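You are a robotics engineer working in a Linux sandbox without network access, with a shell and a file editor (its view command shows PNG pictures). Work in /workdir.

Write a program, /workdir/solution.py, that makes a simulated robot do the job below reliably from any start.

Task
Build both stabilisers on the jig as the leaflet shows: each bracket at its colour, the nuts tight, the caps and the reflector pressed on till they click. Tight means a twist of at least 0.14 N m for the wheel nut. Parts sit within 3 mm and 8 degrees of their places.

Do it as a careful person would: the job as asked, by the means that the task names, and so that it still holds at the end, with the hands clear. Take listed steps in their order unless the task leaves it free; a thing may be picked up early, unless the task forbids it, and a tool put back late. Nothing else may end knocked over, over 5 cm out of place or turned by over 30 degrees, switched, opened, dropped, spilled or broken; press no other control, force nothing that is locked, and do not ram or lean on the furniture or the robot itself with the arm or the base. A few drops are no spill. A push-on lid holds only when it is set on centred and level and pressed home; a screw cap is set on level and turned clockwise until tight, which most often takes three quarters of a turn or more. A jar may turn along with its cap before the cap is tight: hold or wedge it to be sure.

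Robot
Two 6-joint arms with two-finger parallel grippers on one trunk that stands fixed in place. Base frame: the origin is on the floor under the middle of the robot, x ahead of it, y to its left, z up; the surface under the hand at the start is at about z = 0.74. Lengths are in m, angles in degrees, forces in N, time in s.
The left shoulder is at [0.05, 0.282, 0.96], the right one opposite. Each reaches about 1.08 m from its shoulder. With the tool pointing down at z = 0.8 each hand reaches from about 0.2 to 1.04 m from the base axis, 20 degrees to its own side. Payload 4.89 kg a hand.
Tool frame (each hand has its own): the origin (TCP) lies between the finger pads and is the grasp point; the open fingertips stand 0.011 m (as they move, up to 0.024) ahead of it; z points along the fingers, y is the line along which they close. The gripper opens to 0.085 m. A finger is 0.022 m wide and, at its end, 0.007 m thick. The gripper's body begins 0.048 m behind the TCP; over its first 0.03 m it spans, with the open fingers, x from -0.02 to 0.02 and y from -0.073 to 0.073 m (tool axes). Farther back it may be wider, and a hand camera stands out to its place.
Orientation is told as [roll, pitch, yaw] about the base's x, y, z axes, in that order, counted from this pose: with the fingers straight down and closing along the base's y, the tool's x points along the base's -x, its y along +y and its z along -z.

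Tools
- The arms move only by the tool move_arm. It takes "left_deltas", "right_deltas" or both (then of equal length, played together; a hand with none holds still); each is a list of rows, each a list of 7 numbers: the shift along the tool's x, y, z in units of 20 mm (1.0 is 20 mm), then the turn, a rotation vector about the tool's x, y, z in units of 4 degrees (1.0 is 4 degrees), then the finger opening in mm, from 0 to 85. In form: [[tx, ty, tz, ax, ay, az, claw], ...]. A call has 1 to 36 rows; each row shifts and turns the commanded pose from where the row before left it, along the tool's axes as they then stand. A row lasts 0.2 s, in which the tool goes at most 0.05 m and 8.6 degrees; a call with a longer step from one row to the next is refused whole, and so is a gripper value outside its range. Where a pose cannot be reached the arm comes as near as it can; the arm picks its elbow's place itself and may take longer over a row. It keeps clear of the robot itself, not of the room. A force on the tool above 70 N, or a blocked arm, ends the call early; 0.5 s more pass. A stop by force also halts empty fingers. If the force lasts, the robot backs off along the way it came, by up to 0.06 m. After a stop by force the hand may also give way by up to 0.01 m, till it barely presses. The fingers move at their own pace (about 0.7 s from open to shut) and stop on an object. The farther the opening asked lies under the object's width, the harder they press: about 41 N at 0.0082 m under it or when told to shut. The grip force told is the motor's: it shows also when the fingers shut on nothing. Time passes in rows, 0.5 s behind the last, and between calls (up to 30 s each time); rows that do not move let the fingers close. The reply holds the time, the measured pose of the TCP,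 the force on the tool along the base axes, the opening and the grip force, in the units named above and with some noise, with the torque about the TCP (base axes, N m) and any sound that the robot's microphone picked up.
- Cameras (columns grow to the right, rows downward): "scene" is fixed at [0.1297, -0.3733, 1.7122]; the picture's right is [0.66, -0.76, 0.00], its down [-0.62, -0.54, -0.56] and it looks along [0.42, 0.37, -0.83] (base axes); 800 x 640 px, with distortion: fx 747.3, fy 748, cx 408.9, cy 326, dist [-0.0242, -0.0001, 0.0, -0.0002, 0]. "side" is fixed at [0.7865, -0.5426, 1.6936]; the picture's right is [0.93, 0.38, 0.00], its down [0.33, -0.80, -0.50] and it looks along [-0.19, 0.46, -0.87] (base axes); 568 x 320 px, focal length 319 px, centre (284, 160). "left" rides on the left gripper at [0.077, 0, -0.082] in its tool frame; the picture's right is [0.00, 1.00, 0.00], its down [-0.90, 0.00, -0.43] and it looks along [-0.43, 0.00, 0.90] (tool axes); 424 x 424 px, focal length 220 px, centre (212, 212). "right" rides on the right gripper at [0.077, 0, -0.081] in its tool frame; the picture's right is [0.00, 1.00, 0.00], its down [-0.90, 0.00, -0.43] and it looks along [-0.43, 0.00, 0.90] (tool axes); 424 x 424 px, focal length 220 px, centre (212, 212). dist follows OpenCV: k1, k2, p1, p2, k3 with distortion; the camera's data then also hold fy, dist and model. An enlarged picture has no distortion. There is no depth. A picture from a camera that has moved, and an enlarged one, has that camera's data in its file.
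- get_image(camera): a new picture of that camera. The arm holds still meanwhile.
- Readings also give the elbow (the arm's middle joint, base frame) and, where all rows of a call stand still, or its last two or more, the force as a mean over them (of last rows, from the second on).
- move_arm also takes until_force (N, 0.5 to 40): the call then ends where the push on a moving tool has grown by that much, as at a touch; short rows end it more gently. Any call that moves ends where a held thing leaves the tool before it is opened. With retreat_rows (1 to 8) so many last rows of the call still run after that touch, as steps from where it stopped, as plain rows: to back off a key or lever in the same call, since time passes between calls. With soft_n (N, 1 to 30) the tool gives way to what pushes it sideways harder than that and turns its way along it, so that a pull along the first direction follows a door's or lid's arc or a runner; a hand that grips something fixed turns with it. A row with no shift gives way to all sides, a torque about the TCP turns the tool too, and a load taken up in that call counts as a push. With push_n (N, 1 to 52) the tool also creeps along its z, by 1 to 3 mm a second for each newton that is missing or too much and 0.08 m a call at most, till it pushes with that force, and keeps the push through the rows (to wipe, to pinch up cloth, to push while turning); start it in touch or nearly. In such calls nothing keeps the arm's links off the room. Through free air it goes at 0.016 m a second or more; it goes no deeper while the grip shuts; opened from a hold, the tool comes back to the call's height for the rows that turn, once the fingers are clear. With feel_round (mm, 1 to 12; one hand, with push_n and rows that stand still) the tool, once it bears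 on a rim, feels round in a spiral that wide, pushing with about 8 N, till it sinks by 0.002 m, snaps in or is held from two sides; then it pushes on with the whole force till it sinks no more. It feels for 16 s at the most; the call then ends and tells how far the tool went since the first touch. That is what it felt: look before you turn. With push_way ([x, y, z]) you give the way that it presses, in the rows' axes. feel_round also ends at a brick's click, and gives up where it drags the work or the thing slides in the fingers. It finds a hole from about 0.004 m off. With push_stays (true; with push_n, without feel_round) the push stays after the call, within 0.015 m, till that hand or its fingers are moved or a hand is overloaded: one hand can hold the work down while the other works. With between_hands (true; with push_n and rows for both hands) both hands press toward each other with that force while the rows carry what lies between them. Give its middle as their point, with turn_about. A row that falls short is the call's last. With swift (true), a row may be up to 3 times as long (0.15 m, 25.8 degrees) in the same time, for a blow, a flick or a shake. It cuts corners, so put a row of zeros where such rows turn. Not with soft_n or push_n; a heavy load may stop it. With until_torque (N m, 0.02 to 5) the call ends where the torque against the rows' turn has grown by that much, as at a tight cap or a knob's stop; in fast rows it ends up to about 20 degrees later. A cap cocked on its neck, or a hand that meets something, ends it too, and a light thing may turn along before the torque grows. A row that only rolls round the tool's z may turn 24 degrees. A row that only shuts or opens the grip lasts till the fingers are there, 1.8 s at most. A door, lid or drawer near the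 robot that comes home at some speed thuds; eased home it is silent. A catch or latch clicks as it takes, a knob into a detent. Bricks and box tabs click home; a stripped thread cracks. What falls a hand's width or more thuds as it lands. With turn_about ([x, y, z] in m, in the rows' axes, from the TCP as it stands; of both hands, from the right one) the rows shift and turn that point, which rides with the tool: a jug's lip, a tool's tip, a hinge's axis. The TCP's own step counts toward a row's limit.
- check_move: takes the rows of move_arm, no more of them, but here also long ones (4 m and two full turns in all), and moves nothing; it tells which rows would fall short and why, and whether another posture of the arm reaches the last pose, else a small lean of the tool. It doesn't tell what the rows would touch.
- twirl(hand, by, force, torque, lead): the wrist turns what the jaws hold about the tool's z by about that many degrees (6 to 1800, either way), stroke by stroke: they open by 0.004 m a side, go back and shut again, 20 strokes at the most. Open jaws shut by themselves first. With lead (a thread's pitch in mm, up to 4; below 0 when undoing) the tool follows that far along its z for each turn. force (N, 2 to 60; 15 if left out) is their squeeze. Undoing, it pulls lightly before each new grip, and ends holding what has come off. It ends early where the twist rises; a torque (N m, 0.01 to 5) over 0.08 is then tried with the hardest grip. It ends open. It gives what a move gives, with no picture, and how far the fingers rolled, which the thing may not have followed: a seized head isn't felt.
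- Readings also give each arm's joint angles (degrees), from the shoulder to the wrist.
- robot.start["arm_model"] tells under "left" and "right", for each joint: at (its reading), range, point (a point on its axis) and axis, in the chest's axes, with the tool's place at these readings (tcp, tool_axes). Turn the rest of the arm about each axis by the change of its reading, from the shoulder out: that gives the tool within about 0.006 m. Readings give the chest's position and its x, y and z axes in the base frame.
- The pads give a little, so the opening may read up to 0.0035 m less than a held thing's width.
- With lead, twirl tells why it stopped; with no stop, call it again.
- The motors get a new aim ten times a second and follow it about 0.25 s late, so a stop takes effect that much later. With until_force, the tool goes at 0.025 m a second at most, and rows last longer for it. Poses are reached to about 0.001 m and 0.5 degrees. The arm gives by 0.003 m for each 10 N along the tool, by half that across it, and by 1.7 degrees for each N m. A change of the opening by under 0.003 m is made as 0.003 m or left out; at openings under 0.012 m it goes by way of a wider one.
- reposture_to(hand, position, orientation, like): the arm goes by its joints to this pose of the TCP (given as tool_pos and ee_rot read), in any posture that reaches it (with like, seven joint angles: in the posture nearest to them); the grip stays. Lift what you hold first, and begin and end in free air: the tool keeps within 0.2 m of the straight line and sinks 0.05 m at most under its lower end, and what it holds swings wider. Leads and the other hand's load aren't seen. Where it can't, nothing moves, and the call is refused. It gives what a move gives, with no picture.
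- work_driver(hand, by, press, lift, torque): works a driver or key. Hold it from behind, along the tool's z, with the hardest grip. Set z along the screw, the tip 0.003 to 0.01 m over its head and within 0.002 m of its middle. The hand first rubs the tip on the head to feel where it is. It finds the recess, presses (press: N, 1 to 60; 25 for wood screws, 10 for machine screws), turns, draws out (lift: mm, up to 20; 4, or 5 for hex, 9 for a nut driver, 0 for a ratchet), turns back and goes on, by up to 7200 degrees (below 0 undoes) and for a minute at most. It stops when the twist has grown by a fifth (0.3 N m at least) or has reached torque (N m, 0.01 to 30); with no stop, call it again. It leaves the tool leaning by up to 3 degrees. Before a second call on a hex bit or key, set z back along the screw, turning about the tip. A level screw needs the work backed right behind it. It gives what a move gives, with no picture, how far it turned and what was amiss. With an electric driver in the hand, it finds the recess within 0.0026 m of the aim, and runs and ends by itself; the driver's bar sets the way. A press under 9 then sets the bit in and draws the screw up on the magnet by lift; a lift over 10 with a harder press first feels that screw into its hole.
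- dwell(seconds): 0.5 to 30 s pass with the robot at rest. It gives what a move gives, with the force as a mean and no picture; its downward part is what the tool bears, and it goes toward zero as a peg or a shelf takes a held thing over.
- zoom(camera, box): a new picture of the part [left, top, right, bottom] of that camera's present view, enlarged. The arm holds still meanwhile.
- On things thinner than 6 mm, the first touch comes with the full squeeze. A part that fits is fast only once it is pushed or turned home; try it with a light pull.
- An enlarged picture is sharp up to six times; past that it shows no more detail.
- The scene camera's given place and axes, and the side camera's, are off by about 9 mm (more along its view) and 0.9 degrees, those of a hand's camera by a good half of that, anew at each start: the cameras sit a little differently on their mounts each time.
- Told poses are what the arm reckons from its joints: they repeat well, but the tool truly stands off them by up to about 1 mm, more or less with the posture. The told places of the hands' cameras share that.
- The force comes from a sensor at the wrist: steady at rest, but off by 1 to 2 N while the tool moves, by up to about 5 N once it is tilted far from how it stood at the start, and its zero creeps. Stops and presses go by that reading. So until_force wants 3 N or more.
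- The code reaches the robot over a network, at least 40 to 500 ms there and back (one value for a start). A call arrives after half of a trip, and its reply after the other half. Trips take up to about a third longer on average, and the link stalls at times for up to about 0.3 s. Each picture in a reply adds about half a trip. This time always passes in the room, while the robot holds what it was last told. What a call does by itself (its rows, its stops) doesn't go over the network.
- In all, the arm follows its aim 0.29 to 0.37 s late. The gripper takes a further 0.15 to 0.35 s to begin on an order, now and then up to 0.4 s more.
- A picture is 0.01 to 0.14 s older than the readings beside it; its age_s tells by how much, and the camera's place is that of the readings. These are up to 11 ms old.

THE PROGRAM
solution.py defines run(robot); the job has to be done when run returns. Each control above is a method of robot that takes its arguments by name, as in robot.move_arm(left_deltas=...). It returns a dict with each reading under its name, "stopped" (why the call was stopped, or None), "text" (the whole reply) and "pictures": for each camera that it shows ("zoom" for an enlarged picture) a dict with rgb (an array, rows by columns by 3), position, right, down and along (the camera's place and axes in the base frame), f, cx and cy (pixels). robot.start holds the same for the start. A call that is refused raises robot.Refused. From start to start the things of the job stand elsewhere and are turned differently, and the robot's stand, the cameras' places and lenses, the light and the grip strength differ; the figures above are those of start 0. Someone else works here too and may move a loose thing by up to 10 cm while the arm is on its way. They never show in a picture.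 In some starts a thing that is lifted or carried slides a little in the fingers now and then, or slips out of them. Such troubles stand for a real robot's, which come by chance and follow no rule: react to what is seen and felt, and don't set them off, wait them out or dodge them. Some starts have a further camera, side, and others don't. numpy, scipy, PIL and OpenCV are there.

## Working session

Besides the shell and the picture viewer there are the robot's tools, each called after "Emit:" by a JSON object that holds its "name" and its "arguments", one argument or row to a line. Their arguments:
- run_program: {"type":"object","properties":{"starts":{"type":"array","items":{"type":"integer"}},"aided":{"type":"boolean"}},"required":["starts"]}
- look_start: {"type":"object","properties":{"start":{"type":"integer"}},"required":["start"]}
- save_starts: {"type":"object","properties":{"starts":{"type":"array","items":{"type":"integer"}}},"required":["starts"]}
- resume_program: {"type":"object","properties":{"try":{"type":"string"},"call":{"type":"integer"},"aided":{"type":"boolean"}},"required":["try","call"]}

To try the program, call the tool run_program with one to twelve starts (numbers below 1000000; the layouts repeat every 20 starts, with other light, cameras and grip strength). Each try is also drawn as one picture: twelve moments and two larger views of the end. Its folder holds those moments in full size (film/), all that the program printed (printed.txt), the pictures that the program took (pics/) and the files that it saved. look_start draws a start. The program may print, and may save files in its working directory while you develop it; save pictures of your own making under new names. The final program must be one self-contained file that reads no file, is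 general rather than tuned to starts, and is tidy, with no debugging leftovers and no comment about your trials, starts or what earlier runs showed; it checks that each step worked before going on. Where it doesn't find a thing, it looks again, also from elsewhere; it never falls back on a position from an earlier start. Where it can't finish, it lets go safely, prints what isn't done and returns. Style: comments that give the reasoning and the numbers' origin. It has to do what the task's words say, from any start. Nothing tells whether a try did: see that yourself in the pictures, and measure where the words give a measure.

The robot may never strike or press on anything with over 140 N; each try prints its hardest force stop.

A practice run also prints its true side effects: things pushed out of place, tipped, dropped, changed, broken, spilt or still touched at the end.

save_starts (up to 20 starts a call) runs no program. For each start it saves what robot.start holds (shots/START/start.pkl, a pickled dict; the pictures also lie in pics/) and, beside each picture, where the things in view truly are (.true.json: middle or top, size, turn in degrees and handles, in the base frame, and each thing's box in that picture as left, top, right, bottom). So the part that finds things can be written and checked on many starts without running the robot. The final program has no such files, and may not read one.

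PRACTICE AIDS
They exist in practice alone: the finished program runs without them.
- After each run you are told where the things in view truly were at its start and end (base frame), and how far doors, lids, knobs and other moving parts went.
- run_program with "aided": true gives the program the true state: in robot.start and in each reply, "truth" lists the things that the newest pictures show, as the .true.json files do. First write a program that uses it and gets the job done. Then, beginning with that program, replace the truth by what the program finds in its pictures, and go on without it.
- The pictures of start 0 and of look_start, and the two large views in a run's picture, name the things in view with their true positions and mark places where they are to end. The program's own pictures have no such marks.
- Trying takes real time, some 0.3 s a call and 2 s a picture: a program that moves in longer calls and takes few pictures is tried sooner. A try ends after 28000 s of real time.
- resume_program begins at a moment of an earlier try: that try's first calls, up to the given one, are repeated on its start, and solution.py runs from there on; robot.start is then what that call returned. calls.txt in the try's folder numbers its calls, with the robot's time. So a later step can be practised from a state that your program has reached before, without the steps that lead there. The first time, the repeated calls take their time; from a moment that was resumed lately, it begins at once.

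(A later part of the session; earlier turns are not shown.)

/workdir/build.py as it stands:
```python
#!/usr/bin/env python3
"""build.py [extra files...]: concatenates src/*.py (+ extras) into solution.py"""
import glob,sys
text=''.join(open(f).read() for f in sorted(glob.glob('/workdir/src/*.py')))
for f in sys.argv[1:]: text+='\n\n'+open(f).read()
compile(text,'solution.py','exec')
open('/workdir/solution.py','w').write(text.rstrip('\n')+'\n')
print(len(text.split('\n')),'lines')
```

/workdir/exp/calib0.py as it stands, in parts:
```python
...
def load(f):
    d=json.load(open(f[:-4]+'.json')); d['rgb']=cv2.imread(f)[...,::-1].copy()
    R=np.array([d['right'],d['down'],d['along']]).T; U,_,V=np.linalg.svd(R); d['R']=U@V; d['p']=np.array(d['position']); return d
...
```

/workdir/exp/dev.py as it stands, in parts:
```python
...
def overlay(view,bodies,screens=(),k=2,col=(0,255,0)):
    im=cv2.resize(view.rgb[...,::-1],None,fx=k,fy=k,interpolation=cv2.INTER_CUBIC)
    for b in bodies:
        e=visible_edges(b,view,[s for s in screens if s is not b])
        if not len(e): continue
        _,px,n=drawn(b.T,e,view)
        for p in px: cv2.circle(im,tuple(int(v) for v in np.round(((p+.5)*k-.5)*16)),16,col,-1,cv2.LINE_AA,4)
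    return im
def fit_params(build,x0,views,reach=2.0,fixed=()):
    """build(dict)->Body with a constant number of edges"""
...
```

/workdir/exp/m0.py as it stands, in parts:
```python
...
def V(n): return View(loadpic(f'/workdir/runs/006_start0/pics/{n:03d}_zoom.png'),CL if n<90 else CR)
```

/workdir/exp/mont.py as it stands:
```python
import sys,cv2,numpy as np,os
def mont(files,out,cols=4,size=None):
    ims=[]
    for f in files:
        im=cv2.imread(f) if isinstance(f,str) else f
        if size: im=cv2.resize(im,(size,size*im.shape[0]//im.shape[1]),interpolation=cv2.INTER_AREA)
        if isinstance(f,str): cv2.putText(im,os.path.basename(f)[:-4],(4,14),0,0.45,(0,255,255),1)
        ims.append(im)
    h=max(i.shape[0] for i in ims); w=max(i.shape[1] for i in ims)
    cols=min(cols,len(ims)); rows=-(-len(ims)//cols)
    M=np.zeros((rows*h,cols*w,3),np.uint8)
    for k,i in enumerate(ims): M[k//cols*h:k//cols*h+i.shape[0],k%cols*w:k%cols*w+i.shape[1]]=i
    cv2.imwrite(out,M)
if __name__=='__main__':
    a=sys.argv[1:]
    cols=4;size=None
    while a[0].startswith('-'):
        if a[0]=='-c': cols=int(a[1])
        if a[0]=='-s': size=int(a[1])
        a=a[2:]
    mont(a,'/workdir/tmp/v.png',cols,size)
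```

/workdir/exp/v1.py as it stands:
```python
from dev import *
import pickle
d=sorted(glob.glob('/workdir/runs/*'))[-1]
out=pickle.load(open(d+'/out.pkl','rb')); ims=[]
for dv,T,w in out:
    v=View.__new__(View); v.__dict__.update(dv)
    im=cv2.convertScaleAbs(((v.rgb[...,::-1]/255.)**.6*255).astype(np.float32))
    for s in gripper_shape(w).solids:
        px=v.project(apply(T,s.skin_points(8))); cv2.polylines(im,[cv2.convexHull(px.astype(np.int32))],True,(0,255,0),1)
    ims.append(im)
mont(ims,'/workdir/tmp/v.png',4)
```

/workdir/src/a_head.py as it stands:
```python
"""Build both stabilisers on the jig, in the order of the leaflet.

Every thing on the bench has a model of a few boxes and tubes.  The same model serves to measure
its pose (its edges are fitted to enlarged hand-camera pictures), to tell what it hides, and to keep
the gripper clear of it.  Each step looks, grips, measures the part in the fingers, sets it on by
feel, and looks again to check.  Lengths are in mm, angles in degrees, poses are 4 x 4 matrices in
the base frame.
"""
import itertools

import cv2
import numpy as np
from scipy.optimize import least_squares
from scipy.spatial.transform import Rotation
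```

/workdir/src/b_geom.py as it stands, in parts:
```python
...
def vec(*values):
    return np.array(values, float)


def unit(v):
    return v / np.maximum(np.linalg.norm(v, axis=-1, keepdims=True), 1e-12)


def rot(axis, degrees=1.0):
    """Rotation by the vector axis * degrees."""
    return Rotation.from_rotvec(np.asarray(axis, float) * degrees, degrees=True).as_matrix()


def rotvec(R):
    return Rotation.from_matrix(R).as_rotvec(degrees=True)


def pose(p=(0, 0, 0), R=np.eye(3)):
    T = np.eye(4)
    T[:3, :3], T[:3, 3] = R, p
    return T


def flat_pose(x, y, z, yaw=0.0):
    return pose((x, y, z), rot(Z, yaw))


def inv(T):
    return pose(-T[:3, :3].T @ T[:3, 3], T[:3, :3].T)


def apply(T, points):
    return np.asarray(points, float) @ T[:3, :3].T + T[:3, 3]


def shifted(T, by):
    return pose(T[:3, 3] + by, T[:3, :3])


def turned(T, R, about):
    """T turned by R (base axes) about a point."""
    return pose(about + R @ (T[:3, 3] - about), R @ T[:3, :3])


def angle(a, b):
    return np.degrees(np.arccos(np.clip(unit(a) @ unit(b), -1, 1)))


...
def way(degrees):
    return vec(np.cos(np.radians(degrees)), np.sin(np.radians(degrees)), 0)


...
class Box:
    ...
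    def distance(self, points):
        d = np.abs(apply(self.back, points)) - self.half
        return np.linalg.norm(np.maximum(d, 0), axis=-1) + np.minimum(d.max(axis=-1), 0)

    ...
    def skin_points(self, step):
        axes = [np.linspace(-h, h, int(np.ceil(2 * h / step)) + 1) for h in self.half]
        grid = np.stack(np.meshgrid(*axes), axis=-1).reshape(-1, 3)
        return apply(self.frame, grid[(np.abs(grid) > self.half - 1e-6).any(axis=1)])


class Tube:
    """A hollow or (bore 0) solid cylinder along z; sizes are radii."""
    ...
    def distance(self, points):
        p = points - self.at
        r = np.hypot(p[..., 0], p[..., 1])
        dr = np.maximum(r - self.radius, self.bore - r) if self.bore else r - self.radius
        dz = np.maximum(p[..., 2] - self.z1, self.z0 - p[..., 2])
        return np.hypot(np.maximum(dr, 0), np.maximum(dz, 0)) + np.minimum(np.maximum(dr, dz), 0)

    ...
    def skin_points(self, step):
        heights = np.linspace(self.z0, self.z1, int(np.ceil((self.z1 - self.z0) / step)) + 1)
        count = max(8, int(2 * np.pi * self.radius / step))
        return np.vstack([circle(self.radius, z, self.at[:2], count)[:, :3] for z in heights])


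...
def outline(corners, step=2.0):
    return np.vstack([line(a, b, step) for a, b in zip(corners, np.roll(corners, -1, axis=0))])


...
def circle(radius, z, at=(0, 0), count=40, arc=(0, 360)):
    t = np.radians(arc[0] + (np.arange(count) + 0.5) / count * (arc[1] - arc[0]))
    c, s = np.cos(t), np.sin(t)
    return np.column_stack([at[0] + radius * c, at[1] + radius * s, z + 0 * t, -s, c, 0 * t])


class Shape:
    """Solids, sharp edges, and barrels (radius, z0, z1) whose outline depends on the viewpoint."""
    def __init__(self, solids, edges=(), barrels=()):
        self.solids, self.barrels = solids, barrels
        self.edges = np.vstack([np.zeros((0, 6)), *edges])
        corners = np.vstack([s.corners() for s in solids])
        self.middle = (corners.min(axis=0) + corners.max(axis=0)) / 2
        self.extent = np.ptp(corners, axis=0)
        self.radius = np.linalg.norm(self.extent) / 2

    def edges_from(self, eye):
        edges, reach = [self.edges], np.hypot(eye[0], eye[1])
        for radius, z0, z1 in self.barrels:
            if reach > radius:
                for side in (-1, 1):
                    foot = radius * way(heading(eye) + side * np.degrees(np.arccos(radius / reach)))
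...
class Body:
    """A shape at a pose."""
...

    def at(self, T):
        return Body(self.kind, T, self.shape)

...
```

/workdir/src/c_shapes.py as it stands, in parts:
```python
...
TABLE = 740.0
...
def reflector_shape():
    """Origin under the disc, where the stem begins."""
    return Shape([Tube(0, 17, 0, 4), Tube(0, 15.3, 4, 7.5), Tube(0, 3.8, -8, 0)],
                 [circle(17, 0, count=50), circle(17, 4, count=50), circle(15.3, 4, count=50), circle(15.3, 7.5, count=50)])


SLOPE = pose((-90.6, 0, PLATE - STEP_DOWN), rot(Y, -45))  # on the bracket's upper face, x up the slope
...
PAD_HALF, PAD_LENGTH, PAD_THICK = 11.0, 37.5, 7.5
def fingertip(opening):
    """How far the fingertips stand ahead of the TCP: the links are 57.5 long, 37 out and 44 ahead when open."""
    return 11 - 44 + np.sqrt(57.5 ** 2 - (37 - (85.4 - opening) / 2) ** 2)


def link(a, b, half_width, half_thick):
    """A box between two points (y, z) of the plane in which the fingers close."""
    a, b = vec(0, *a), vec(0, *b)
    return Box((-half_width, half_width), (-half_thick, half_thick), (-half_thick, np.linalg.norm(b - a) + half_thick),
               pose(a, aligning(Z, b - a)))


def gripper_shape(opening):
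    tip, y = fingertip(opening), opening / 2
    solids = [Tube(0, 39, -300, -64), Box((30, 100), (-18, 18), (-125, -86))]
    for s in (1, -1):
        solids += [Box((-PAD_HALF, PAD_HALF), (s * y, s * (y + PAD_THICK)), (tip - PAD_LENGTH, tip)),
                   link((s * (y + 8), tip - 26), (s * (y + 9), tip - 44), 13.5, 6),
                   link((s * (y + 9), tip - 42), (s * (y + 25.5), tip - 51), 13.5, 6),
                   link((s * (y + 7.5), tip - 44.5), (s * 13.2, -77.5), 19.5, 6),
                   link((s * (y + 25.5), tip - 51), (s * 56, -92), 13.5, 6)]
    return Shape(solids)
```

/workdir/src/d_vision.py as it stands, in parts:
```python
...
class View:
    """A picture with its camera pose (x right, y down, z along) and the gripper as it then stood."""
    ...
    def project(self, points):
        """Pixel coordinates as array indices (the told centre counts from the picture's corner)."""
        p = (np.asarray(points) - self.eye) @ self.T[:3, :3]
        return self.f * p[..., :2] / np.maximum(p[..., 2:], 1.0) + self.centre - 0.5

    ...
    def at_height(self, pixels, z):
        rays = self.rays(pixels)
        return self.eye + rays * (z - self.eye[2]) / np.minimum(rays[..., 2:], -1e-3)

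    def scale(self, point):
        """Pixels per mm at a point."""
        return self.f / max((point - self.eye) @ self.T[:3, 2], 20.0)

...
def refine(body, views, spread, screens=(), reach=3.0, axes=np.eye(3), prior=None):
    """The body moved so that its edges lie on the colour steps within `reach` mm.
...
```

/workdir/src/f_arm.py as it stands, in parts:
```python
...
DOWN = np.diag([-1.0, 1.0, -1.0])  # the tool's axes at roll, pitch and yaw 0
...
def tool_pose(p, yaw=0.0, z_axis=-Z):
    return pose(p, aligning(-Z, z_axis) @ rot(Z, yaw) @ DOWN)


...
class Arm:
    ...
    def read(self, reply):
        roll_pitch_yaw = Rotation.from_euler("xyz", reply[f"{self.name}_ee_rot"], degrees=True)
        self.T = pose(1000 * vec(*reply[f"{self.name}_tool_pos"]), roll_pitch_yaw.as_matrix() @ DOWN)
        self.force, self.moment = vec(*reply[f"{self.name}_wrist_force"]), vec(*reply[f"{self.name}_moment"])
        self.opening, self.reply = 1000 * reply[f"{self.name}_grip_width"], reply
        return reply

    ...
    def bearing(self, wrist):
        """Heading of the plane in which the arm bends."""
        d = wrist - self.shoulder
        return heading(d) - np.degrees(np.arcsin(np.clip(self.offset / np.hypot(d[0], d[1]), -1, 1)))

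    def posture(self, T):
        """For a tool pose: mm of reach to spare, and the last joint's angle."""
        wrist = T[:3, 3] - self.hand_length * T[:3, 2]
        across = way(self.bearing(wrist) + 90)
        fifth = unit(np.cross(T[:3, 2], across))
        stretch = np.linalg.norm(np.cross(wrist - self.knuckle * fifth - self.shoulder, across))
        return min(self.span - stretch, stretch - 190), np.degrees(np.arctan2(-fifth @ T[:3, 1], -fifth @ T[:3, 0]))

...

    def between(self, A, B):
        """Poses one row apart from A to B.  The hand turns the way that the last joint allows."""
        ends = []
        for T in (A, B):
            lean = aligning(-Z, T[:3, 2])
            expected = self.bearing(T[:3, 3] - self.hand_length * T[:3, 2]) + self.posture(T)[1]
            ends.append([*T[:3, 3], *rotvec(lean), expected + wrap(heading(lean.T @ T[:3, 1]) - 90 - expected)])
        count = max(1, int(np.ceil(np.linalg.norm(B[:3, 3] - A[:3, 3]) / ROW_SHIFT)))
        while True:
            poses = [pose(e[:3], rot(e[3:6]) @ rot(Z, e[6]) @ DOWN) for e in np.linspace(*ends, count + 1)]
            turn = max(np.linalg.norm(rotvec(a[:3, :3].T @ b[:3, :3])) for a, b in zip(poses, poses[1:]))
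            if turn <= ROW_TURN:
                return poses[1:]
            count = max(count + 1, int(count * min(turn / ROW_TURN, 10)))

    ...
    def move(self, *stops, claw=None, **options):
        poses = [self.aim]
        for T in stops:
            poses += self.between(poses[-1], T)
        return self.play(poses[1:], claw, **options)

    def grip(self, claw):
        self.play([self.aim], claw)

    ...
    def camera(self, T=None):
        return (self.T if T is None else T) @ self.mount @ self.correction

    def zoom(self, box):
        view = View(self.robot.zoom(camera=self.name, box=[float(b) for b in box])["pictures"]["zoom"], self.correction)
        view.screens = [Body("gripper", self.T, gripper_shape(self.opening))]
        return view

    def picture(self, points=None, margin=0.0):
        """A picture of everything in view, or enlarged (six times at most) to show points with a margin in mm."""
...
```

```bash
cd /workdir; cat runs/008_start0/log.txt; cd exp; python3 v1.py
```

```text
242.00113549102596 -134.05808000000002 99.92771000645192 817.086924456099 134.03455
 right [ 536.9 -113.2 1059.6] (np.float64(274.3614496446751), np.float64(89.91856241601971)) [0.2, 2.3, 0.0, 110.9, 113.3, 44.9, -89.9] F [-1.   1.8  1.5] w 85.1 None ['clock: 4.4']
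 left [539.7  59.8 900. ] (np.float64(277.4521390447457), np.float64(106.93860459347422)) [16.1, 18.4, 0.0, 110.4, 134.2, 70.9, 107.0] F [0.7 0.4 1. ] w 85.1 None ['clock: 7.6']
 left [539.8  60.  900. ] (np.float64(277.3315945378758), np.float64(106.77119649608241)) [16.0, 18.3, 0.0, 110.4, 134.1, 70.8, 106.8] F [0.8 0.5 0.9] w 85.1 None ['clock: 9.7']
 left [539.8  60.  900. ] (np.float64(277.3315945378758), np.float64(106.77119649608241)) [16.0, 18.3, 0.0, 110.4, 134.1, 70.8, 106.8] F [1.1 0.5 0.8] w 40.300000000000004 None ['clock: 12.7']
 left [539.8  60.  900. ] (np.float64(277.3315945378758), np.float64(106.77119649608241)) [16.0, 18.3, 0.0, 110.4, 134.1, 70.8, 106.8] F [0.9 0.7 0.7] w 15.2 None ['clock: 15.6']
 left [539.8  59.9 900. ] (np.float64(276.28126697704874), np.float64(17.130580610429508)) [16.1, 18.3, 0.0, 110.5, 134.5, 70.9, 17.2] F [ 0.  -0.4  0.3] w 15.2 None ['clock: 18.9']
 left [539.8  59.9 900. ] (np.float64(276.3955118102048), np.float64(17.272800794660416)) [16.1, 18.3, 0.0, 110.5, 134.5, 70.9, 17.3] F [ 0.1 -0.4  0.6] w 40.300000000000004 None ['clock: 21.5']
down right [ 542.  -343.9  767.1] (np.float64(158.20843608566423), np.float64(99.85093535188264)) [-19.1, 24.1, 0.0, 129.8, 149.9, 66.7, -99.9] F [-0.3  0.9  0.8] w 50.5 None ['clock: 33.4']
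grip right [ 542.3 -343.4  768. ] (np.float64(158.52276468182293), np.float64(99.83220850999612)) [-19.1, 24.1, 0.0, 129.7, 149.7, 66.6, -99.9] F [-0.6  0.5  4. ] w 32.0 None ['clock: 36.7']
 right [ 542.1 -343.1  866.9] (np.float64(182.42739977323816), np.float64(99.83512195084556)) [-19.1, 10.2, 0.0, 126.0, 132.1, 66.7, -99.8] F [-1.2  1.1  0.2] w 32.0 None ['clock: 38.2']
 right [ 540.3 -119.6  899.6] (np.float64(250.6535591513653), np.float64(79.59777460519463)) [9.7, 14.7, 0.0, 114.9, 133.1, 70.4, -79.6] F [0.  0.4 0.3] w 0.0 None ['clock: 41.4']
 left [541.7  27.8 990.7] (np.float64(260.8351217665793), np.float64(-75.36596123377132)) [10.0, 13.0, 0.0, 113.2, 136.8, 45.8, -75.4] F [ 0.2 -1.  -0.4] w 85.1 None ['clock: 45.8']
```

View /workdir/tmp/v.png

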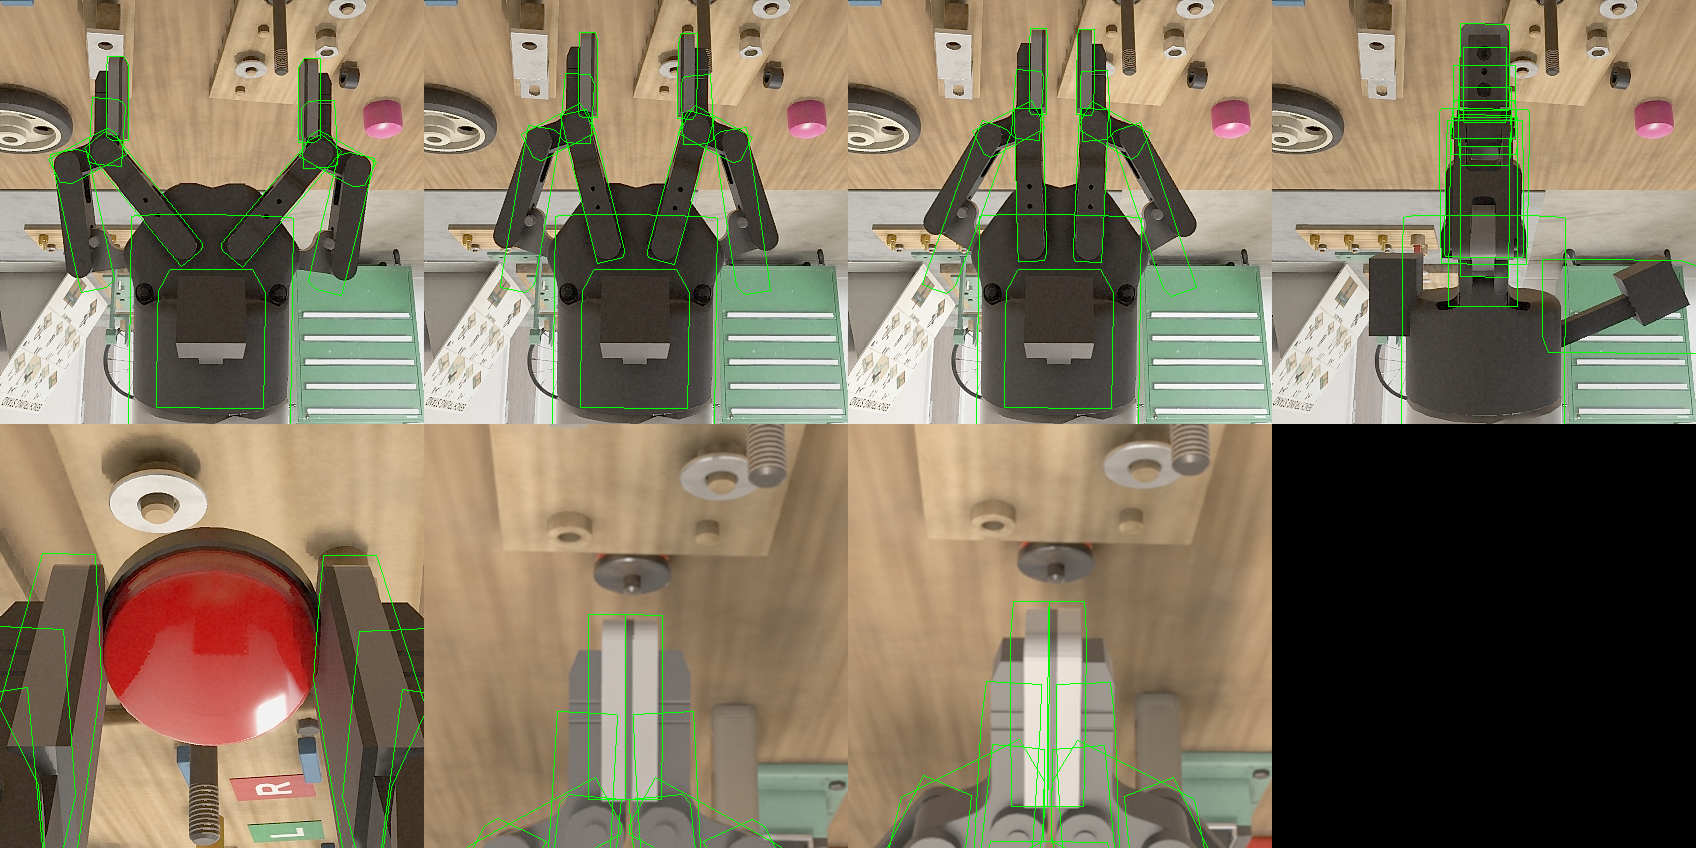

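```bash
cd /workdir; cat runs/008_start0/calls.txt | cut -c1-200; ls runs/008_start0/pics runs/008_start0/film
```

```text
1 3.4 s move_arm
2 4.4 s move_arm
3 7.6 s move_arm
4 8.6 s move_arm
5 9.7 s move_arm
6 9.8 s zoom
7 11.7 s move_arm
8 12.7 s move_arm
9 12.9 s zoom
10 14.6 s move_arm
11 15.6 s move_arm
12 15.8 s zoom
13 18.9 s move_arm
14 20.5 s move_arm
15 21.5 s move_arm
16 21.6 s zoom
17 23.7 s move_arm
18 27.2 s move_arm
19 30.2 s move_arm
20 33.4 s move_arm
21 35.7 s move_arm
22 36.7 s move_arm
23 38.2 s move_arm
24 38.3 s zoom
25 39.7 s move_arm
26 41.4 s move_arm
27 44.8 s move_arm
28 45.8 s move_arm
29 46.0 s zoom
30 47.7 s move_arm
31 47.8 s zoom
runs/008_start0/film:
00_0s.png
01_8s.png
02_8s.png
03_13s.png
04_19s.png
05_27s.png
06_27s.png
07_33s.png
08_40s.png
09_45s.png
10_45s.png
11_48s.png

runs/008_start0/pics:
000_left.json
000_left.png
000_right.json
000_right.png
000_scene.json
000_scene.png
000_side.json
000_side.png
007_zoom.json
007_zoom.png
011_zoom.json
011_zoom.png
014_zoom.json
014_zoom.png
019_zoom.json
019_zoom.png
029_zoom.json
029_zoom.png
036_zoom.json
036_zoom.png
038_zoom.json
038_zoom.png
```

```bash
cd /workdir; python3 - <<'E'
s=open('src/c_shapes.py').read()
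old=s[s.index("def gripper_shape(opening):"):]
new='''def gripper_shape(opening):
    """Pads first, then their backing, the links, the palm, the wrist, a plug and the camera."""
    tip, y = fingertip(opening), opening / 2
    swing = np.arctan2(37, 44) - np.arctan2(y - 5.7, tip + 33)
    knuckle = (30.6 + 31.8 * np.cos(swing - 0.13), -83.5 + 31.8 * np.sin(swing - 0.13))
    solids = [Box((-PAD_HALF, PAD_HALF), (s * y, s * (y + PAD_THICK)), (tip - PAD_LENGTH, tip)) for s in (1, -1)]
    solids += [Box((-7.5, 7.5), (s * (y + PAD_THICK), s * (y + 13)), (tip - PAD_LENGTH, tip - 6.5)) for s in (1, -1)]
    for s in (1, -1):
        solids += [link((s * (y + 7.5), tip - 44.5), (s * (y + 25.5), tip - 51), 13.5, 6.5),
                   link((s * (y + 7.5), tip - 44.5), (s * 13.2, -77.5), 19.5, 6),
                   link((s * (y + 25.5), tip - 51), (s * knuckle[0], knuckle[1]), 13.5, 6.5)]
    solids += [Box((-16, 16), (-30, 30), (-70, -48)), Box((-20, 20), (-40, 40), (-100, -62)), Tube(0, 39, -240, -95),
               Box((-56, -30), (-14, 14), (-128, -86)), Box((30, 100), (-14, 14), (-128, -84))]
    return Shape(solids)
'''
open('src/c_shapes.py','w').write(s.replace(old,new))
E
cd exp; cat > v2.py <<'E'
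from dev import *
import pickle
out=pickle.load(open('/workdir/runs/008_start0/out.pkl','rb')); V=[]
for dv,T,w in out:
    v=View.__new__(View); v.__dict__.update(dv); V.append((v,T,w))
v,T,w=V[4]
b=Body('reflector',T@pose((0,0,fingertip(34)-3),DOWN))
g=Body('gripper',T,gripper_shape(34)); v.screens=[g]
r=refine(b,[v],(3,.5,3,3,8,.01),axes=T[:3,:3],reach=3); print(inv(T)@r.T,r.score,fingertip(34))
ims=[overlay(v,[r])]
v2=V[5][0]
p=v2.at_height(vec(632-424,575-424),748); print(p)
b=Body('reflector',pose(p,rot(X,180)))
ims.append(cv2.resize(v2.rgb[100:200,160:260,::-1],(848,848),interpolation=cv2.INTER_CUBIC)); print(v2.scale(p),v2.eye)
mont(ims,'/workdir/tmp/v.png',2,700)
E
python3 v2.py
```

```text
[[-1.    0.   -0.    0.  ]
 [-0.    1.   -0.   -0.  ]
 [-0.    0.   -1.   20.38]
 [ 0.    0.    0.    1.  ]] 0.0 23.378719389500148
[ 542.01 -345.94  748.  ]
2.4286780757456903 [541.22 143.54 994.88]
```

```bash
cd /workdir; python3 - <<'E'
s=open('src/c_shapes.py').read()
s=s.replace('''def gripper_shape(opening):
    """Pads first, then their backing, the links, the palm, the wrist, a plug and the camera."""
''','''def gripper_shape(opening, whole=True):
    """Pads, their backing, the links and the palm; the whole also has the wrist, a plug and the camera."""
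''')
s=s.replace('''    solids += [Box((-16, 16), (-30, 30), (-70, -48)), Box((-20, 20), (-40, 40), (-100, -62)), Tube(0, 39, -240, -95),
               Box((-56, -30), (-14, 14), (-128, -86)), Box((30, 100), (-14, 14), (-128, -84))]
''','''    solids += [Box((-16, 16), (-30, 30), (-70, -48)), Box((-20, 20), (-40, 40), (-100, -62))]
    if whole:
        solids += [Tube(0, 39, -240, -95), Box((-56, -30), (-14, 14), (-128, -86)), Box((30, 100), (-14, 14), (-128, -82))]
''')
open('src/c_shapes.py','w').write(s)
s=open('src/f_arm.py').read()
s=s.replace("gripper_shape(self.opening))]","gripper_shape(self.opening, whole=False))]")
open('src/f_arm.py','w').write(s)
E
cd exp; sed -i 's/gripper_shape(34)/gripper_shape(33,False)/' v2.py; python3 v2.py
```

```text
[[-1.    0.   -0.04 -0.77]
 [ 0.    1.   -0.    0.02]
 [ 0.04 -0.   -1.   22.91]
 [ 0.    0.    0.    1.  ]] 0.4927597775409726 23.378719389500148
[ 542.01 -345.94  748.  ]
2.4286780757456903 [541.22 143.54 994.88]
```

View /workdir/tmp/v.png

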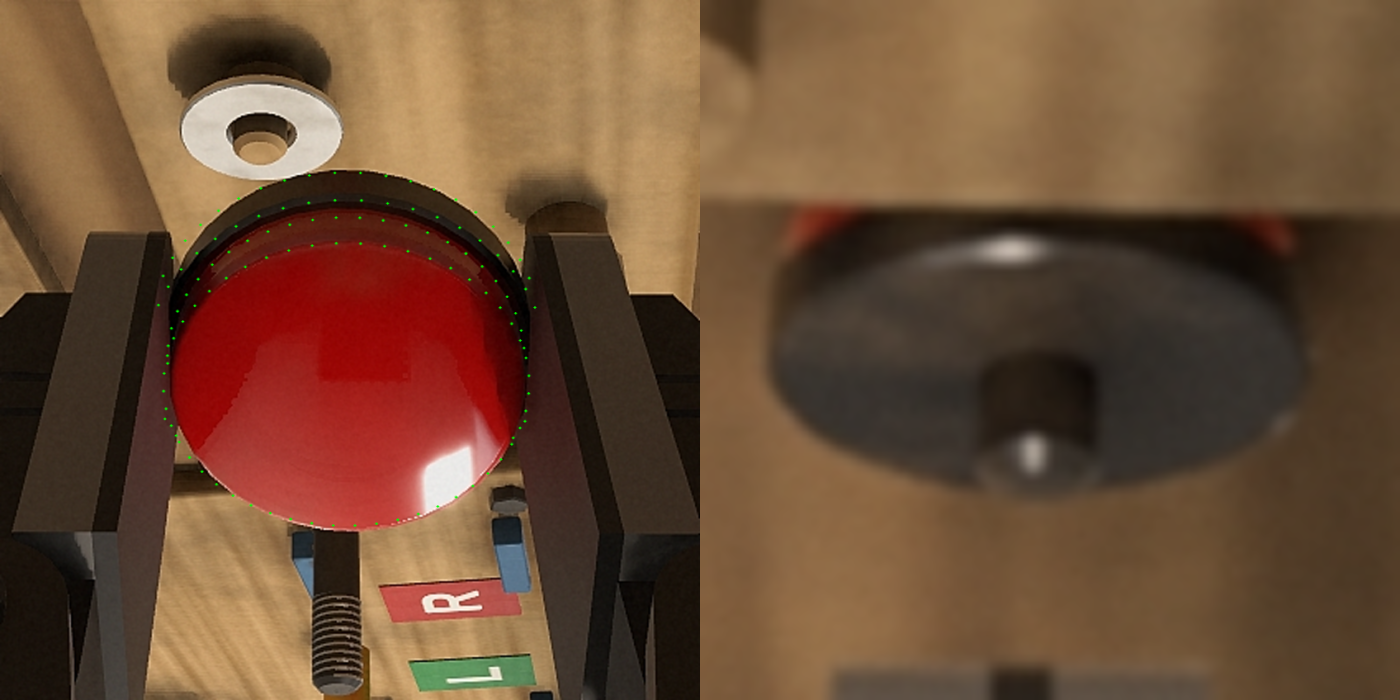

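```bash
cd /workdir/exp; cat m0.py; grep -n -i -B2 -A8 refl m1.py m2.py m3.py | head -80; ls ../runs/006_start0/pics | grep png | tr '\n' ' '
```

```text
from dev import *
CL=pose((-0.635,-0.355,-4.272),rot((0.334,-0.437,-0.360)))
CR=pose((-2.355,-2.015,-4.925),rot((0.293,0.053,-0.195)))
def V(n): return View(loadpic(f'/workdir/runs/006_start0/pics/{n:03d}_zoom.png'),CL if n<90 else CR)
m1.py-12-ims+=rev('cap',dict(x=366,y=397,z=740,r=19.5,rt=18.5,h=25,r0=19.5),lambda x:[(x['rt'],x['h']),(x['r0'],0)],lambda x:[(x['r'],2,21)],lambda x:[Tube(0,x['r'],1,21),Tube(0,x['rt'],0,x['h'])],[V(54),V(57)])
m1.py-13-ims+=rev('wheel',dict(x=750,y=411,z=740,rb=8,rh=14.5,h=30,r2=19,h2=22,rr=50,hr=22,ri=45,R=62.5,z0=6,z1=16),lambda x:[(x['rb'],x['h']),(x['rh'],x['h']),(x['rh'],x['h2']),(x['r2'],x['h2']),(x['rr'],x['hr']),(x['ri'],x['hr']),(x['R'],x['z0']),(x['R'],x['z1'])],lambda x:[(x['rh'],23,29)],lambda x:[Tube(x['rb'],x['rh'],0,x['h']),Tube(x['rb'],x['r2'],0,x['h2']),Tube(x['ri'],56,0,x['hr']),Tube(50,x['R'],x['z0'],x['z1'])],[V(45),V(48),V(50)],['z'],3)[1:]
m1.py:14:ims+=rev('refl',dict(x=548,y=-342,z=751,rx=28,ry=0,r=16.5,rl=15,h=3.5,hl=7),lambda x:[(x['r'],0),(x['r'],x['h']),(x['rl'],x['h']),(x['rl'],x['hl'])],lambda x:[],lambda x:[Tube(0,x['r'],0,x['h']),Tube(0,x['rl'],0,x['hl'])],[V(108),V(110),V(113),V(115),V(117)],[],4)[3:]
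m1.py-15-print(tri([(V(108),(552-424,540-424)),(V(113),(1374-1272,748-424)),(V(115),(120,1065-848))]))
m1.py-16-mont(ims,'/workdir/tmp/v.png',4,340)
--
m2.py-38-b=fit_params(br,x0,[V(n) for n in (97,99,102,104)],4)
m2.py-39-ims+=[overlay(V(n),[b],k=1) for n in (97,99,104)]
m2.py:40:def refl(x):
m2.py-41-    return Body('r',pose((x['x'],x['y'],x['z']),rot((x['rx'],x['ry'],0))),Shape([Tube(0,x['r'],x['h0'],x['h']),Tube(0,x['rl'],x['h'],0)],[circle(x['r'],x['h0']),circle(x['r'],x['h']),circle(x['rl'],x['h']),circle(x['rl'],0)]))
m2.py:42:b=fit_params(refl,dict(x=543.6,y=-336,z=752.5,rx=28,ry=0,r=17,rl=15.5,h=-3,h0=-7),[V(108),V(110),V(113),V(115),V(117)],2)
m2.py-43-ims+=[overlay(V(n),[b],k=1) for n in (115,)]
m2.py-44-T=flat_pose(574,-150,740,-93)
m2.py-45-print('kit',apply(inv(T),V(129).at_height(np.array([(539,1285),(773,1302),(713,1650),(551,1643)])-(424,1272),750)).round(1).tolist())
m2.py-46-print('pegs',apply(inv(T),V(129).at_height(np.array([(596,1349),(711,1357),(591,1546),(593,1461),(688,1561),(678,1631)])-(424,1272),757)).round(1).tolist())
m2.py-47-print('socket',apply(inv(T),tri([(V(129),(711-424,1357-1272)),(V(127),(79,1434-1272)),(V(115),(299,955-848)),(V(117),(480-424,1028-848))])))
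m2.py-48-print('peg',apply(inv(T),tri([(V(108),(764-424,674-424)),(V(110),(1069-848,778-424)),(V(115),(321,1081-848))])))
m2.py-49-mont(ims,'/workdir/tmp/v.png',4,400)
--
m3.py-20-b=fit_params(jig,x0,vs,1.0)
m3.py-21-ims+=[overlay(vs[i],[b],k=2)[y:y+560,x:x+560] for i,x,y in ((0,288,288),(1,0,288),(2,288,0),(3,288,280),(4,288,280))]
m3.py:22:def refl(x):
m3.py-23-    return Body('r',pose((x['x'],x['y'],x['z']),rot((x['rx'],x['ry'],0))),Shape([Tube(0,x['r'],x['h0'],x['h']),Tube(0,x['rl'],x['h'],0)],[circle(x['r'],x['h0']),circle(x['r'],x['h']),circle(x['rl'],x['h']),circle(x['rl'],0)]))
m3.py-24-
m3.py:25:b=fit_params(refl,dict(x=543.6,y=-336.3,z=752.3,rx=25,ry=-3,r=16.5,rl=15.2,h=-3.5,h0=-7.5),[V(108),V(110),V(113),V(115),V(117)],0.8)
m3.py-26-ims+=[overlay(V(n),[b],k=3)[330:890,60:620] for n in (115,)]
m3.py-27-mont(ims,'/workdir/tmp/v.png',3,500)
000_left.png 000_right.png 000_scene.png 000_side.png 002_zoom.png 004_zoom.png 007_zoom.png 009_zoom.png 012_zoom.png 015_zoom.png 018_zoom.png 020_zoom.png 024_zoom.png 027_zoom.png 029_zoom.png 033_zoom.png 036_zoom.png 039_zoom.png 041_zoom.png 045_zoom.png 048_zoom.png 050_zoom.png 054_zoom.png 057_zoom.png 060_zoom.png 063_zoom.png 067_zoom.png 071_zoom.png 073_zoom.png 078_right.png 081_right.png 083_right.png 085_right.png 088_right.png 090_right.png 092_right.png 095_right.png 097_zoom.png 099_zoom.png 102_zoom.png 104_zoom.png 108_zoom.png 110_zoom.png 113_zoom.png 115_zoom.png 117_zoom.png 121_zoom.png 123_zoom.png 127_zoom.png 129_zoom.png 
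```

```bash
cd /workdir/exp; cat > m4.py <<'E'
from m0 import *
def refl(x):
    return Body('r',pose((x['x'],x['y'],x['z']),rot((x['rx'],x['ry'],0))),Shape([Tube(0,x['r'],x['h0'],x['h']),Tube(0,x['rl'],x['h'],0)],[circle(x['r'],x['h0']),circle(x['r'],x['h']),circle(x['rl'],x['h']),circle(x['rl'],0)]))
vs=[V(108),V(110),V(113),V(115),V(117)]
b=fit_params(refl,dict(x=543.6,y=-336.3,z=752.3,rx=25,ry=-3,r=16,rl=14.7,h=-3,h0=-7),vs,1.5,fixed=['r'])
ims=[]
for v in vs:
    c=v.project(b.middle); h=int(v.scale(b.middle)*25); k=int(400/(2*h))+1
    v.rgb=((v.rgb/255.)**.6*255).astype(np.uint8)
    im=overlay(v,[b],k=k); x,y=(c*k).astype(int); H=h*k
    ims.append(cv2.resize(im[max(y-H,0):y+H,max(x-H,0):x+H],(400,400)))
mont(ims,'/workdir/tmp/v.png',5,330)
E
python3 m4.py
```

```text
{'x': 543.5, 'y': -336.6, 'z': 751.95, 'rx': 23.18, 'ry': -3.93, 'r': 16.0, 'rl': 15.21, 'h': 0.01, 'h0': -6.97} agree 0.54
```

View /workdir/tmp/v.png

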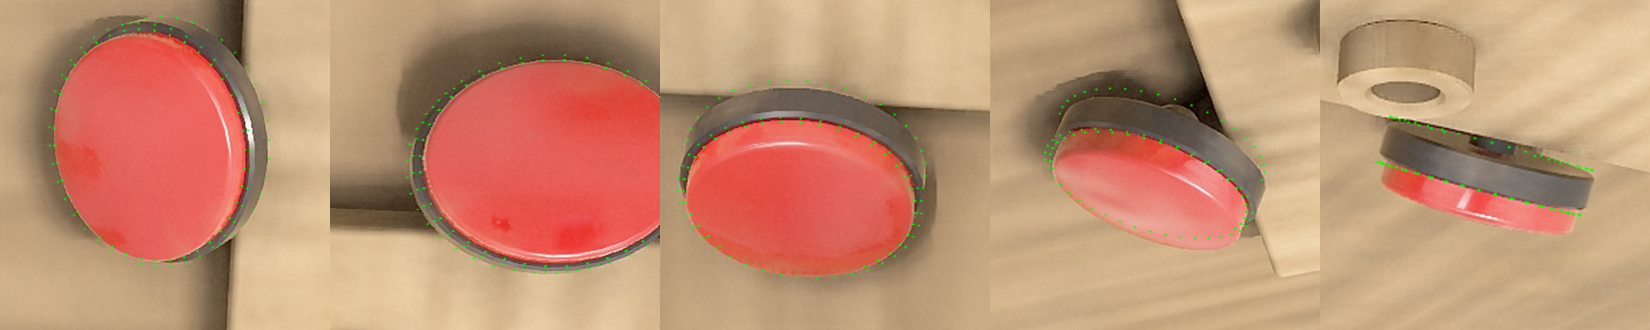

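```bash
cd /workdir/exp; sed -i "s/dict(x=543.6,y=-336.3,z=752.3,rx=25,ry=-3,r=16,rl=14.7,h=-3,h0=-7),vs,1.5,fixed=\['r'\])/dict(x=543.3,y=-338.1,z=755.6,rx=23.2,ry=-3.9,r=16,rl=14.7,h=-4,h0=-9),vs,.8)/" m4.py; python3 m4.py
```

```text
{'x': 543.51, 'y': -337.57, 'z': 754.41, 'rx': 28.4, 'ry': -1.62, 'r': 15.65, 'rl': 14.9, 'h': -3.97, 'h0': -9.07} agree 0.63
```

View /workdir/tmp/v.png

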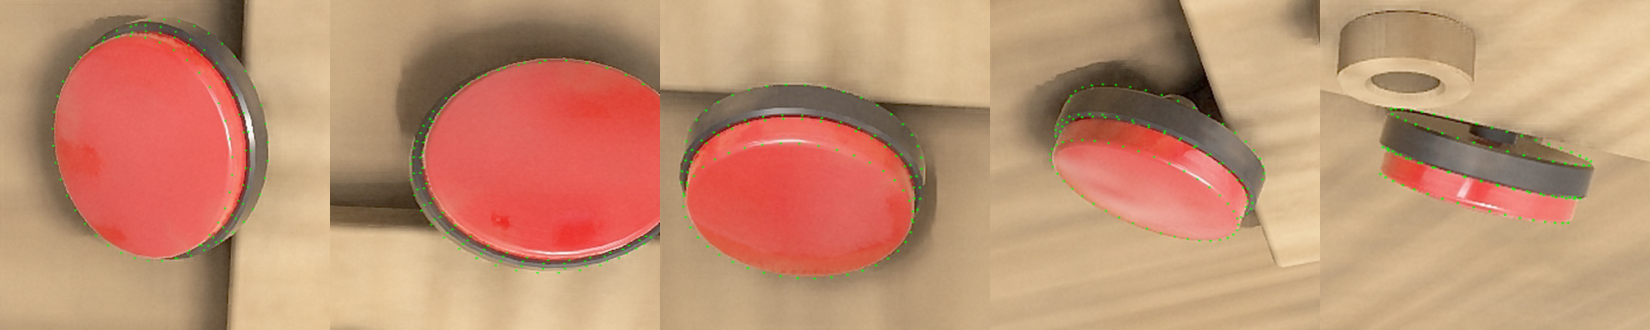

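```bash
cd /workdir; python3 - <<'E'
s=open('src/c_shapes.py').read()
old=s[s.index("    return Shape([Tube(0, 17, 0, 4)"):s.index("SLOPE = ")]
new='''    return Shape([Tube(0, 15.9, 0, 4.8), Tube(0, 14.9, 4, 8.9), Tube(0, 3.6, -7, 0)],
                 [circle(15.9, 0.2, count=50), circle(14.95, 5, count=50), circle(14.85, 8.9, count=50), circle(3.5, -6.9, count=12)],
                 [(16, 0.5, 4.5), (15, 5.5, 8.5), (3.6, -6, -1)])


'''
open('src/c_shapes.py','w').write(s.replace(old,new))
E
cd exp; python3 v2.py
```

```text
[[-1.   -0.   -0.   -0.22]
 [-0.    1.   -0.    0.17]
 [ 0.   -0.   -1.   23.46]
 [ 0.    0.    0.    1.  ]] 0.6953520934603221 23.378719389500148
[ 542.01 -345.94  748.  ]
2.4286780757456903 [541.22 143.54 994.88]
```

```bash
cd /workdir
python3 - <<'E'
s=open('/workdir/src/a_head.py').read()
s=s.replace("import itertools\n","import functools\nimport itertools\nfrom collections import namedtuple\n")
open('/workdir/src/a_head.py','w').write(s)
E
cat > src/g_plan.py <<'E'

# ------------------------------------------------------------------------------------ keeping clear, and ways to hold a part

@functools.lru_cache(None)
def gripper_points(opening):
    """Rows of x, y, z on the gripper and the gap to keep there: wider where the samples are coarser."""
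    steps_and_gaps = [(2.5, 0)] * 2 + [(4, 0)] * 2 + [(7, 2)] * 6 + [(12, 7)] * 5
    return np.vstack([np.insert(solid.skin_points(step), 3, gap, axis=1)
                      for solid, (step, gap) in zip(gripper_shape(opening).solids, steps_and_gaps)])


def hand_points(arm, T, opening):
    points = gripper_points(round(opening))
    return np.vstack([np.column_stack([apply(T, points[:, :3]), points[:, 3]]), arm.links(T)])


def body_points(body):
    return np.insert(apply(body.T, body.shape.skin), 3, 0, axis=1)


def clearance(points, bodies, enough):
    """The least gap between points and bodies or the table, exact up to `enough`."""
    least = (points[:, 2] - points[:, 3]).min() - TABLE
    for body in bodies:
        near = points[np.linalg.norm(points[:, :3] - body.middle, axis=1) < body.shape.radius + enough + points[:, 3]]
        if len(near):
            local = apply(inv(body.T), near[:, :3])
            keep = (np.abs(local - body.shape.middle) < body.shape.extent / 2 + enough + near[:, 3:]).all(axis=1)
            if keep.any():
                least = min(least, *((s.distance(local[keep]) - near[keep, 3]).min() for s in body.shape.solids))
    return min(least, enough)


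def crowding(points, up, bodies):
    """Cost of bringing points down along `up` to where they are, or None if they would touch.

    They may end just over what is under them, as the way down is guarded by force."""
    if clearance(points, bodies, 0.3) < 0.3:
        return None
    least = 3.0
    for rise in (3, 9, 20, 40):
        least = min(least, clearance(points + vec(*(rise * up), 0), bodies, 3.0))
        if least < 0.5:
            return None
    return 0.5 * (3 - least) ** 2


# A place to pinch a part: the width there, the ends of the line of contact, the point to aim at, the
# ways in which the fingers may close, and how far the fingertips pass that point, best first.
Pinch = namedtuple("Pinch", "width ends point closings depths")
# A tool pose for a pinch, with the way back up from it.
Hold = namedtuple("Hold", "cost T width up")


def round_pinch(width, z0, z1, z, depths, step=15):
    return Pinch(width, (z0 * Z, z1 * Z), z * Z, [way(a) for a in range(30, 390, step)], depths)


def bracket_pinches():
    ends = apply(SLOPE, [(0, 0, -2), (56, 0, -2)])
    return [Pinch(26, ends, ends[0] + share * (ends[1] - ends[0]), [Y, -Y], (13, 9, 6)) for share in (0.52, 0.4, 0.7)]


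PINCHES = {
    "bolt": [round_pinch(9.8, 8, 68, 52, (10, 4.5, 3))], "nut": [round_pinch(17, 0, 10, 5, (3.5, 2), step=60)],
    "spacer": [round_pinch(20, 0, 12, 6, (8.5, 4.5, 3, 1))], "washer": [round_pinch(28, 0, 2, 1, (4, 2.5, 0.7))],
    "bush": [round_pinch(15, 0, 31, 19, (6.3, 4, 0, -4))], "wheel": [round_pinch(32, 22, 30, 26, (3.4, 2.4))],
    "cap": [round_pinch(39, 0, 21, 12, (8, 5, 2))], "reflector": [round_pinch(32, 0, 5, 2.5, (7.5, 6, 4.5, 3))],
    "green bracket": bracket_pinches(), "red bracket": bracket_pinches(),
}
# The turns about its axis that leave a part as it was; any turn does for those not listed.
SYMMETRY = {"bolt": range(0, 360, 60), "green bracket": [0], "red bracket": [0]}


def holds(part):
    """All ways to pinch a part from above, with a cost that grows as the grip gets shallower."""
    for rank, pinch in enumerate(PINCHES[part.kind]):
        centre, contact = apply(part.T, pinch.point), apply(part.T, np.linspace(*pinch.ends, 25))
        length = np.linalg.norm(contact[-1] - contact[0])
        for y in np.array(pinch.closings) @ part.T[:3, :3].T:
            if abs(y[2]) > 0.55:
                continue
            down = unit(y[2] * y - Z)
            side = np.cross(y, down)
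            square = np.degrees(np.arctan2(-part.axis @ side, -part.axis @ down))  # the pitch along the part's axis
            pitches = [p for p in (0, 10, -10, 20, -20, 30, -30, 45, -45) if abs(p - square) > 4]
            for pitch in pitches + [square] * (abs(square) < 50):
                R, p = rot(y, pitch) @ np.column_stack([side, y, down]), np.radians(pitch)
                # A leaning pad gets deeper with its lower corner than with the middle of its end.
                for corner in (0, 0.45, 0.85) if abs(pitch) > 5 else (0, 0.5, -0.5):
                    across = corner * PAD_HALF * np.cos(p) * (1 if pitch >= 0 else -1)
                    for shallow, depth in enumerate(pinch.depths):
                        tip = centre + across * side + (depth - PAD_HALF * abs(np.sin(p))) * down
                        on_pad = (contact - tip) @ R
                        touching = length * np.mean((np.abs(on_pad[:, 0]) < PAD_HALF - 0.5) & (on_pad[:, 2] < -0.2))
                        if touching > min(3.5, 0.6 * length):
                            cost = 0.5 * rank + 0.4 * shallow + abs(corner) + 3 * max(0, 1 - touching / min(length, 12))
                            cost += (pitch / 45) ** 2 + 4 * y[2] ** 2
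                            yield Hold(cost, pose(tip - fingertip(pinch.width) * R[:, 2], R), pinch.width, -down)
E
python3 - <<'E'
s=open('/workdir/src/b_geom.py').read()
s=s.replace('''        self.radius = np.linalg.norm(self.extent) / 2

''','''        self.radius = np.linalg.norm(self.extent) / 2

    @functools.cached_property
    def skin(self):
        return np.vstack([s.skin_points(np.clip(self.radius / 8, 3, 6)) for s in self.solids])

''')
s=s.replace('''    def at(self, T):''','''    def outline(self):
        """A few points around it, to frame a picture."""
        return apply(self.T, self.shape.skin[::7])

    def at(self, T):''')
open('/workdir/src/b_geom.py','w').write(s)
s=open('/workdir/src/f_arm.py').read()
old=s[s.index("    def posture(self, T):"):s.index("    def between(self")]
new='''    def joints(self, T):
        """For a tool pose: the wrist's middle, the fifth axis, and the axis about which the arm bends."""
        wrist = T[:3, 3] - self.hand_length * T[:3, 2]
        across = way(self.bearing(wrist) + 90)
        return wrist, unit(np.cross(T[:3, 2], across)), across

    def posture(self, T):
        """For a tool pose: mm of reach to spare, and how far the hand is rolled from its middle position."""
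        wrist, fifth, across = self.joints(T)
        stretch = np.linalg.norm(np.cross(wrist - self.knuckle * fifth - self.shoulder, across))
        return min(self.span - stretch, stretch - 190), np.degrees(np.arctan2(-fifth @ T[:3, 1], -fifth @ T[:3, 0]))

    def reaches(self, T, spare=3.0):
        left, roll = self.posture(T)
        return left > spare and abs(roll) < self.roll_limit - 5

    def links(self, T):
        """Balls (x, y, z, radius) that hold the wrist joints; the forearm only rises from there."""
        wrist, fifth, across = self.joints(T)
        knuckle = wrist - self.knuckle * fifth
        return np.insert([wrist + 25 * fifth, wrist, knuckle, knuckle - self.offset * across], 3, 62, axis=1)

'''
s=s.replace(old,new)
open('/workdir/src/f_arm.py','w').write(s)
E
cat > exp/t2.py <<'E'
import pickle,time
LOG=open('log.txt','w')
def log(*a): print(*a,file=LOG,flush=True)
np.set_printoptions(precision=2,suppress=True,linewidth=200)
def run(robot):
    L,R=Arm(robot,'left'),Arm(robot,'right')
    L.correction=pose((-0.635,-0.355,-4.272),rot((0.334,-0.437,-0.360))); R.correction=pose((-2.355,-2.015,-4.925),rot((0.293,0.053,-0.195)))
    def st(a,n=''): log(n,a.reply['clock'],a.T[:3,3].round(1),'F',a.force,'w',round(a.opening,1),a.reply[a.name+'_finger_force'],a.reply['stopped'],[l for l in a.reply['text'].split('\n') if not l.startswith(('left','right','chest','clock'))])
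    def inhand(a,b,H,n):
        p=b.at(a.T@H); v=a.picture(p.outline(),5); r=refine(p,[v],(2,.5,2,2,6,2),axes=a.T[:3,:3],reach=2); K=inv(a.T)@r.T
        log('   ',n,a.reply['clock'],K[:3,3],rotvec(K[:3,:3]@H[:3,:3].T),round(r.score,2),round(a.opening,1),a.reply[a.name+'_finger_force'],a.reply['stopped']); return K
    n=rot((28.4,-1.6,0)); refl=Body('reflector',pose(vec(543.5,-337.6,754.4)-9*n[:,2],n))
    for a,b,sq in ((R,refl,3.5),(R,Body('spacer',flat_pose(701,-132,740)),12),(L,Body('washer',flat_pose(507,286,758)),12),(L,Body('wheel',flat_pose(750,411,740)),12)):
        hs=sorted(holds(b),key=lambda h:h.cost+abs(a.posture(h.T)[1])/200+angle(h.T[:3,2],-b.axis)/30)
        other=[Body('right board',flat_pose(574,-150,740,-93)),Body('jig',flat_pose(695.7,39.2,740)),Body('red bracket',flat_pose(650+71,-193,788,-1))]
        h=next(h for h in hs if a.reaches(h.T) and crowding(hand_points(a,h.T,h.width+10),h.up,other+[b]) is not None)
        log(b.kind,h.cost,h.T)
        a.move(shifted(h.T,130*Z),claw=h.width+10); a.move(shifted(h.T,50*Z)); v=a.picture(b.outline(),5)
        b2=refine(b,[v],(2,2,.3,1,1,1)); log('seen',b2.T[:3,3],b2.score); G=shifted(h.T,b2.T[:3,3]-b.T[:3,3]); b=b2
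        a.move(shifted(G,4*Z),until_force=5); a.move(G,until_force=5); st(a,'down'); a.grip(h.width-sq); st(a,'grip'); H=inv(a.T)@b.T
        H=inhand(a,b,H,'at once')
        a.move(shifted(G,25*Z)); H=inhand(a,b,H,'lifted')
        for i in range(2): a.read(robot.dwell(seconds=5)); H=inhand(a,b,H,'dwell')
        for i in range(3):
            a.move(shifted(G,110*Z),shifted(turned(G,rot(Z,60*a.side),G[:3,3]),vec(-100,0,110)),shifted(G,110*Z),shifted(G,25*Z)); H=inhand(a,b,H,'moved')
        a.move(shifted(G,1*Z),until_force=5); st(a,'back'); a.grip(h.width+10); a.move(shifted(G,130*Z))
        if a is R and b.kind=='spacer': R.move(tool_pose((400,-450,1000)))
E
python3 build.py exp/t2.py
```

```text
856 lines
```

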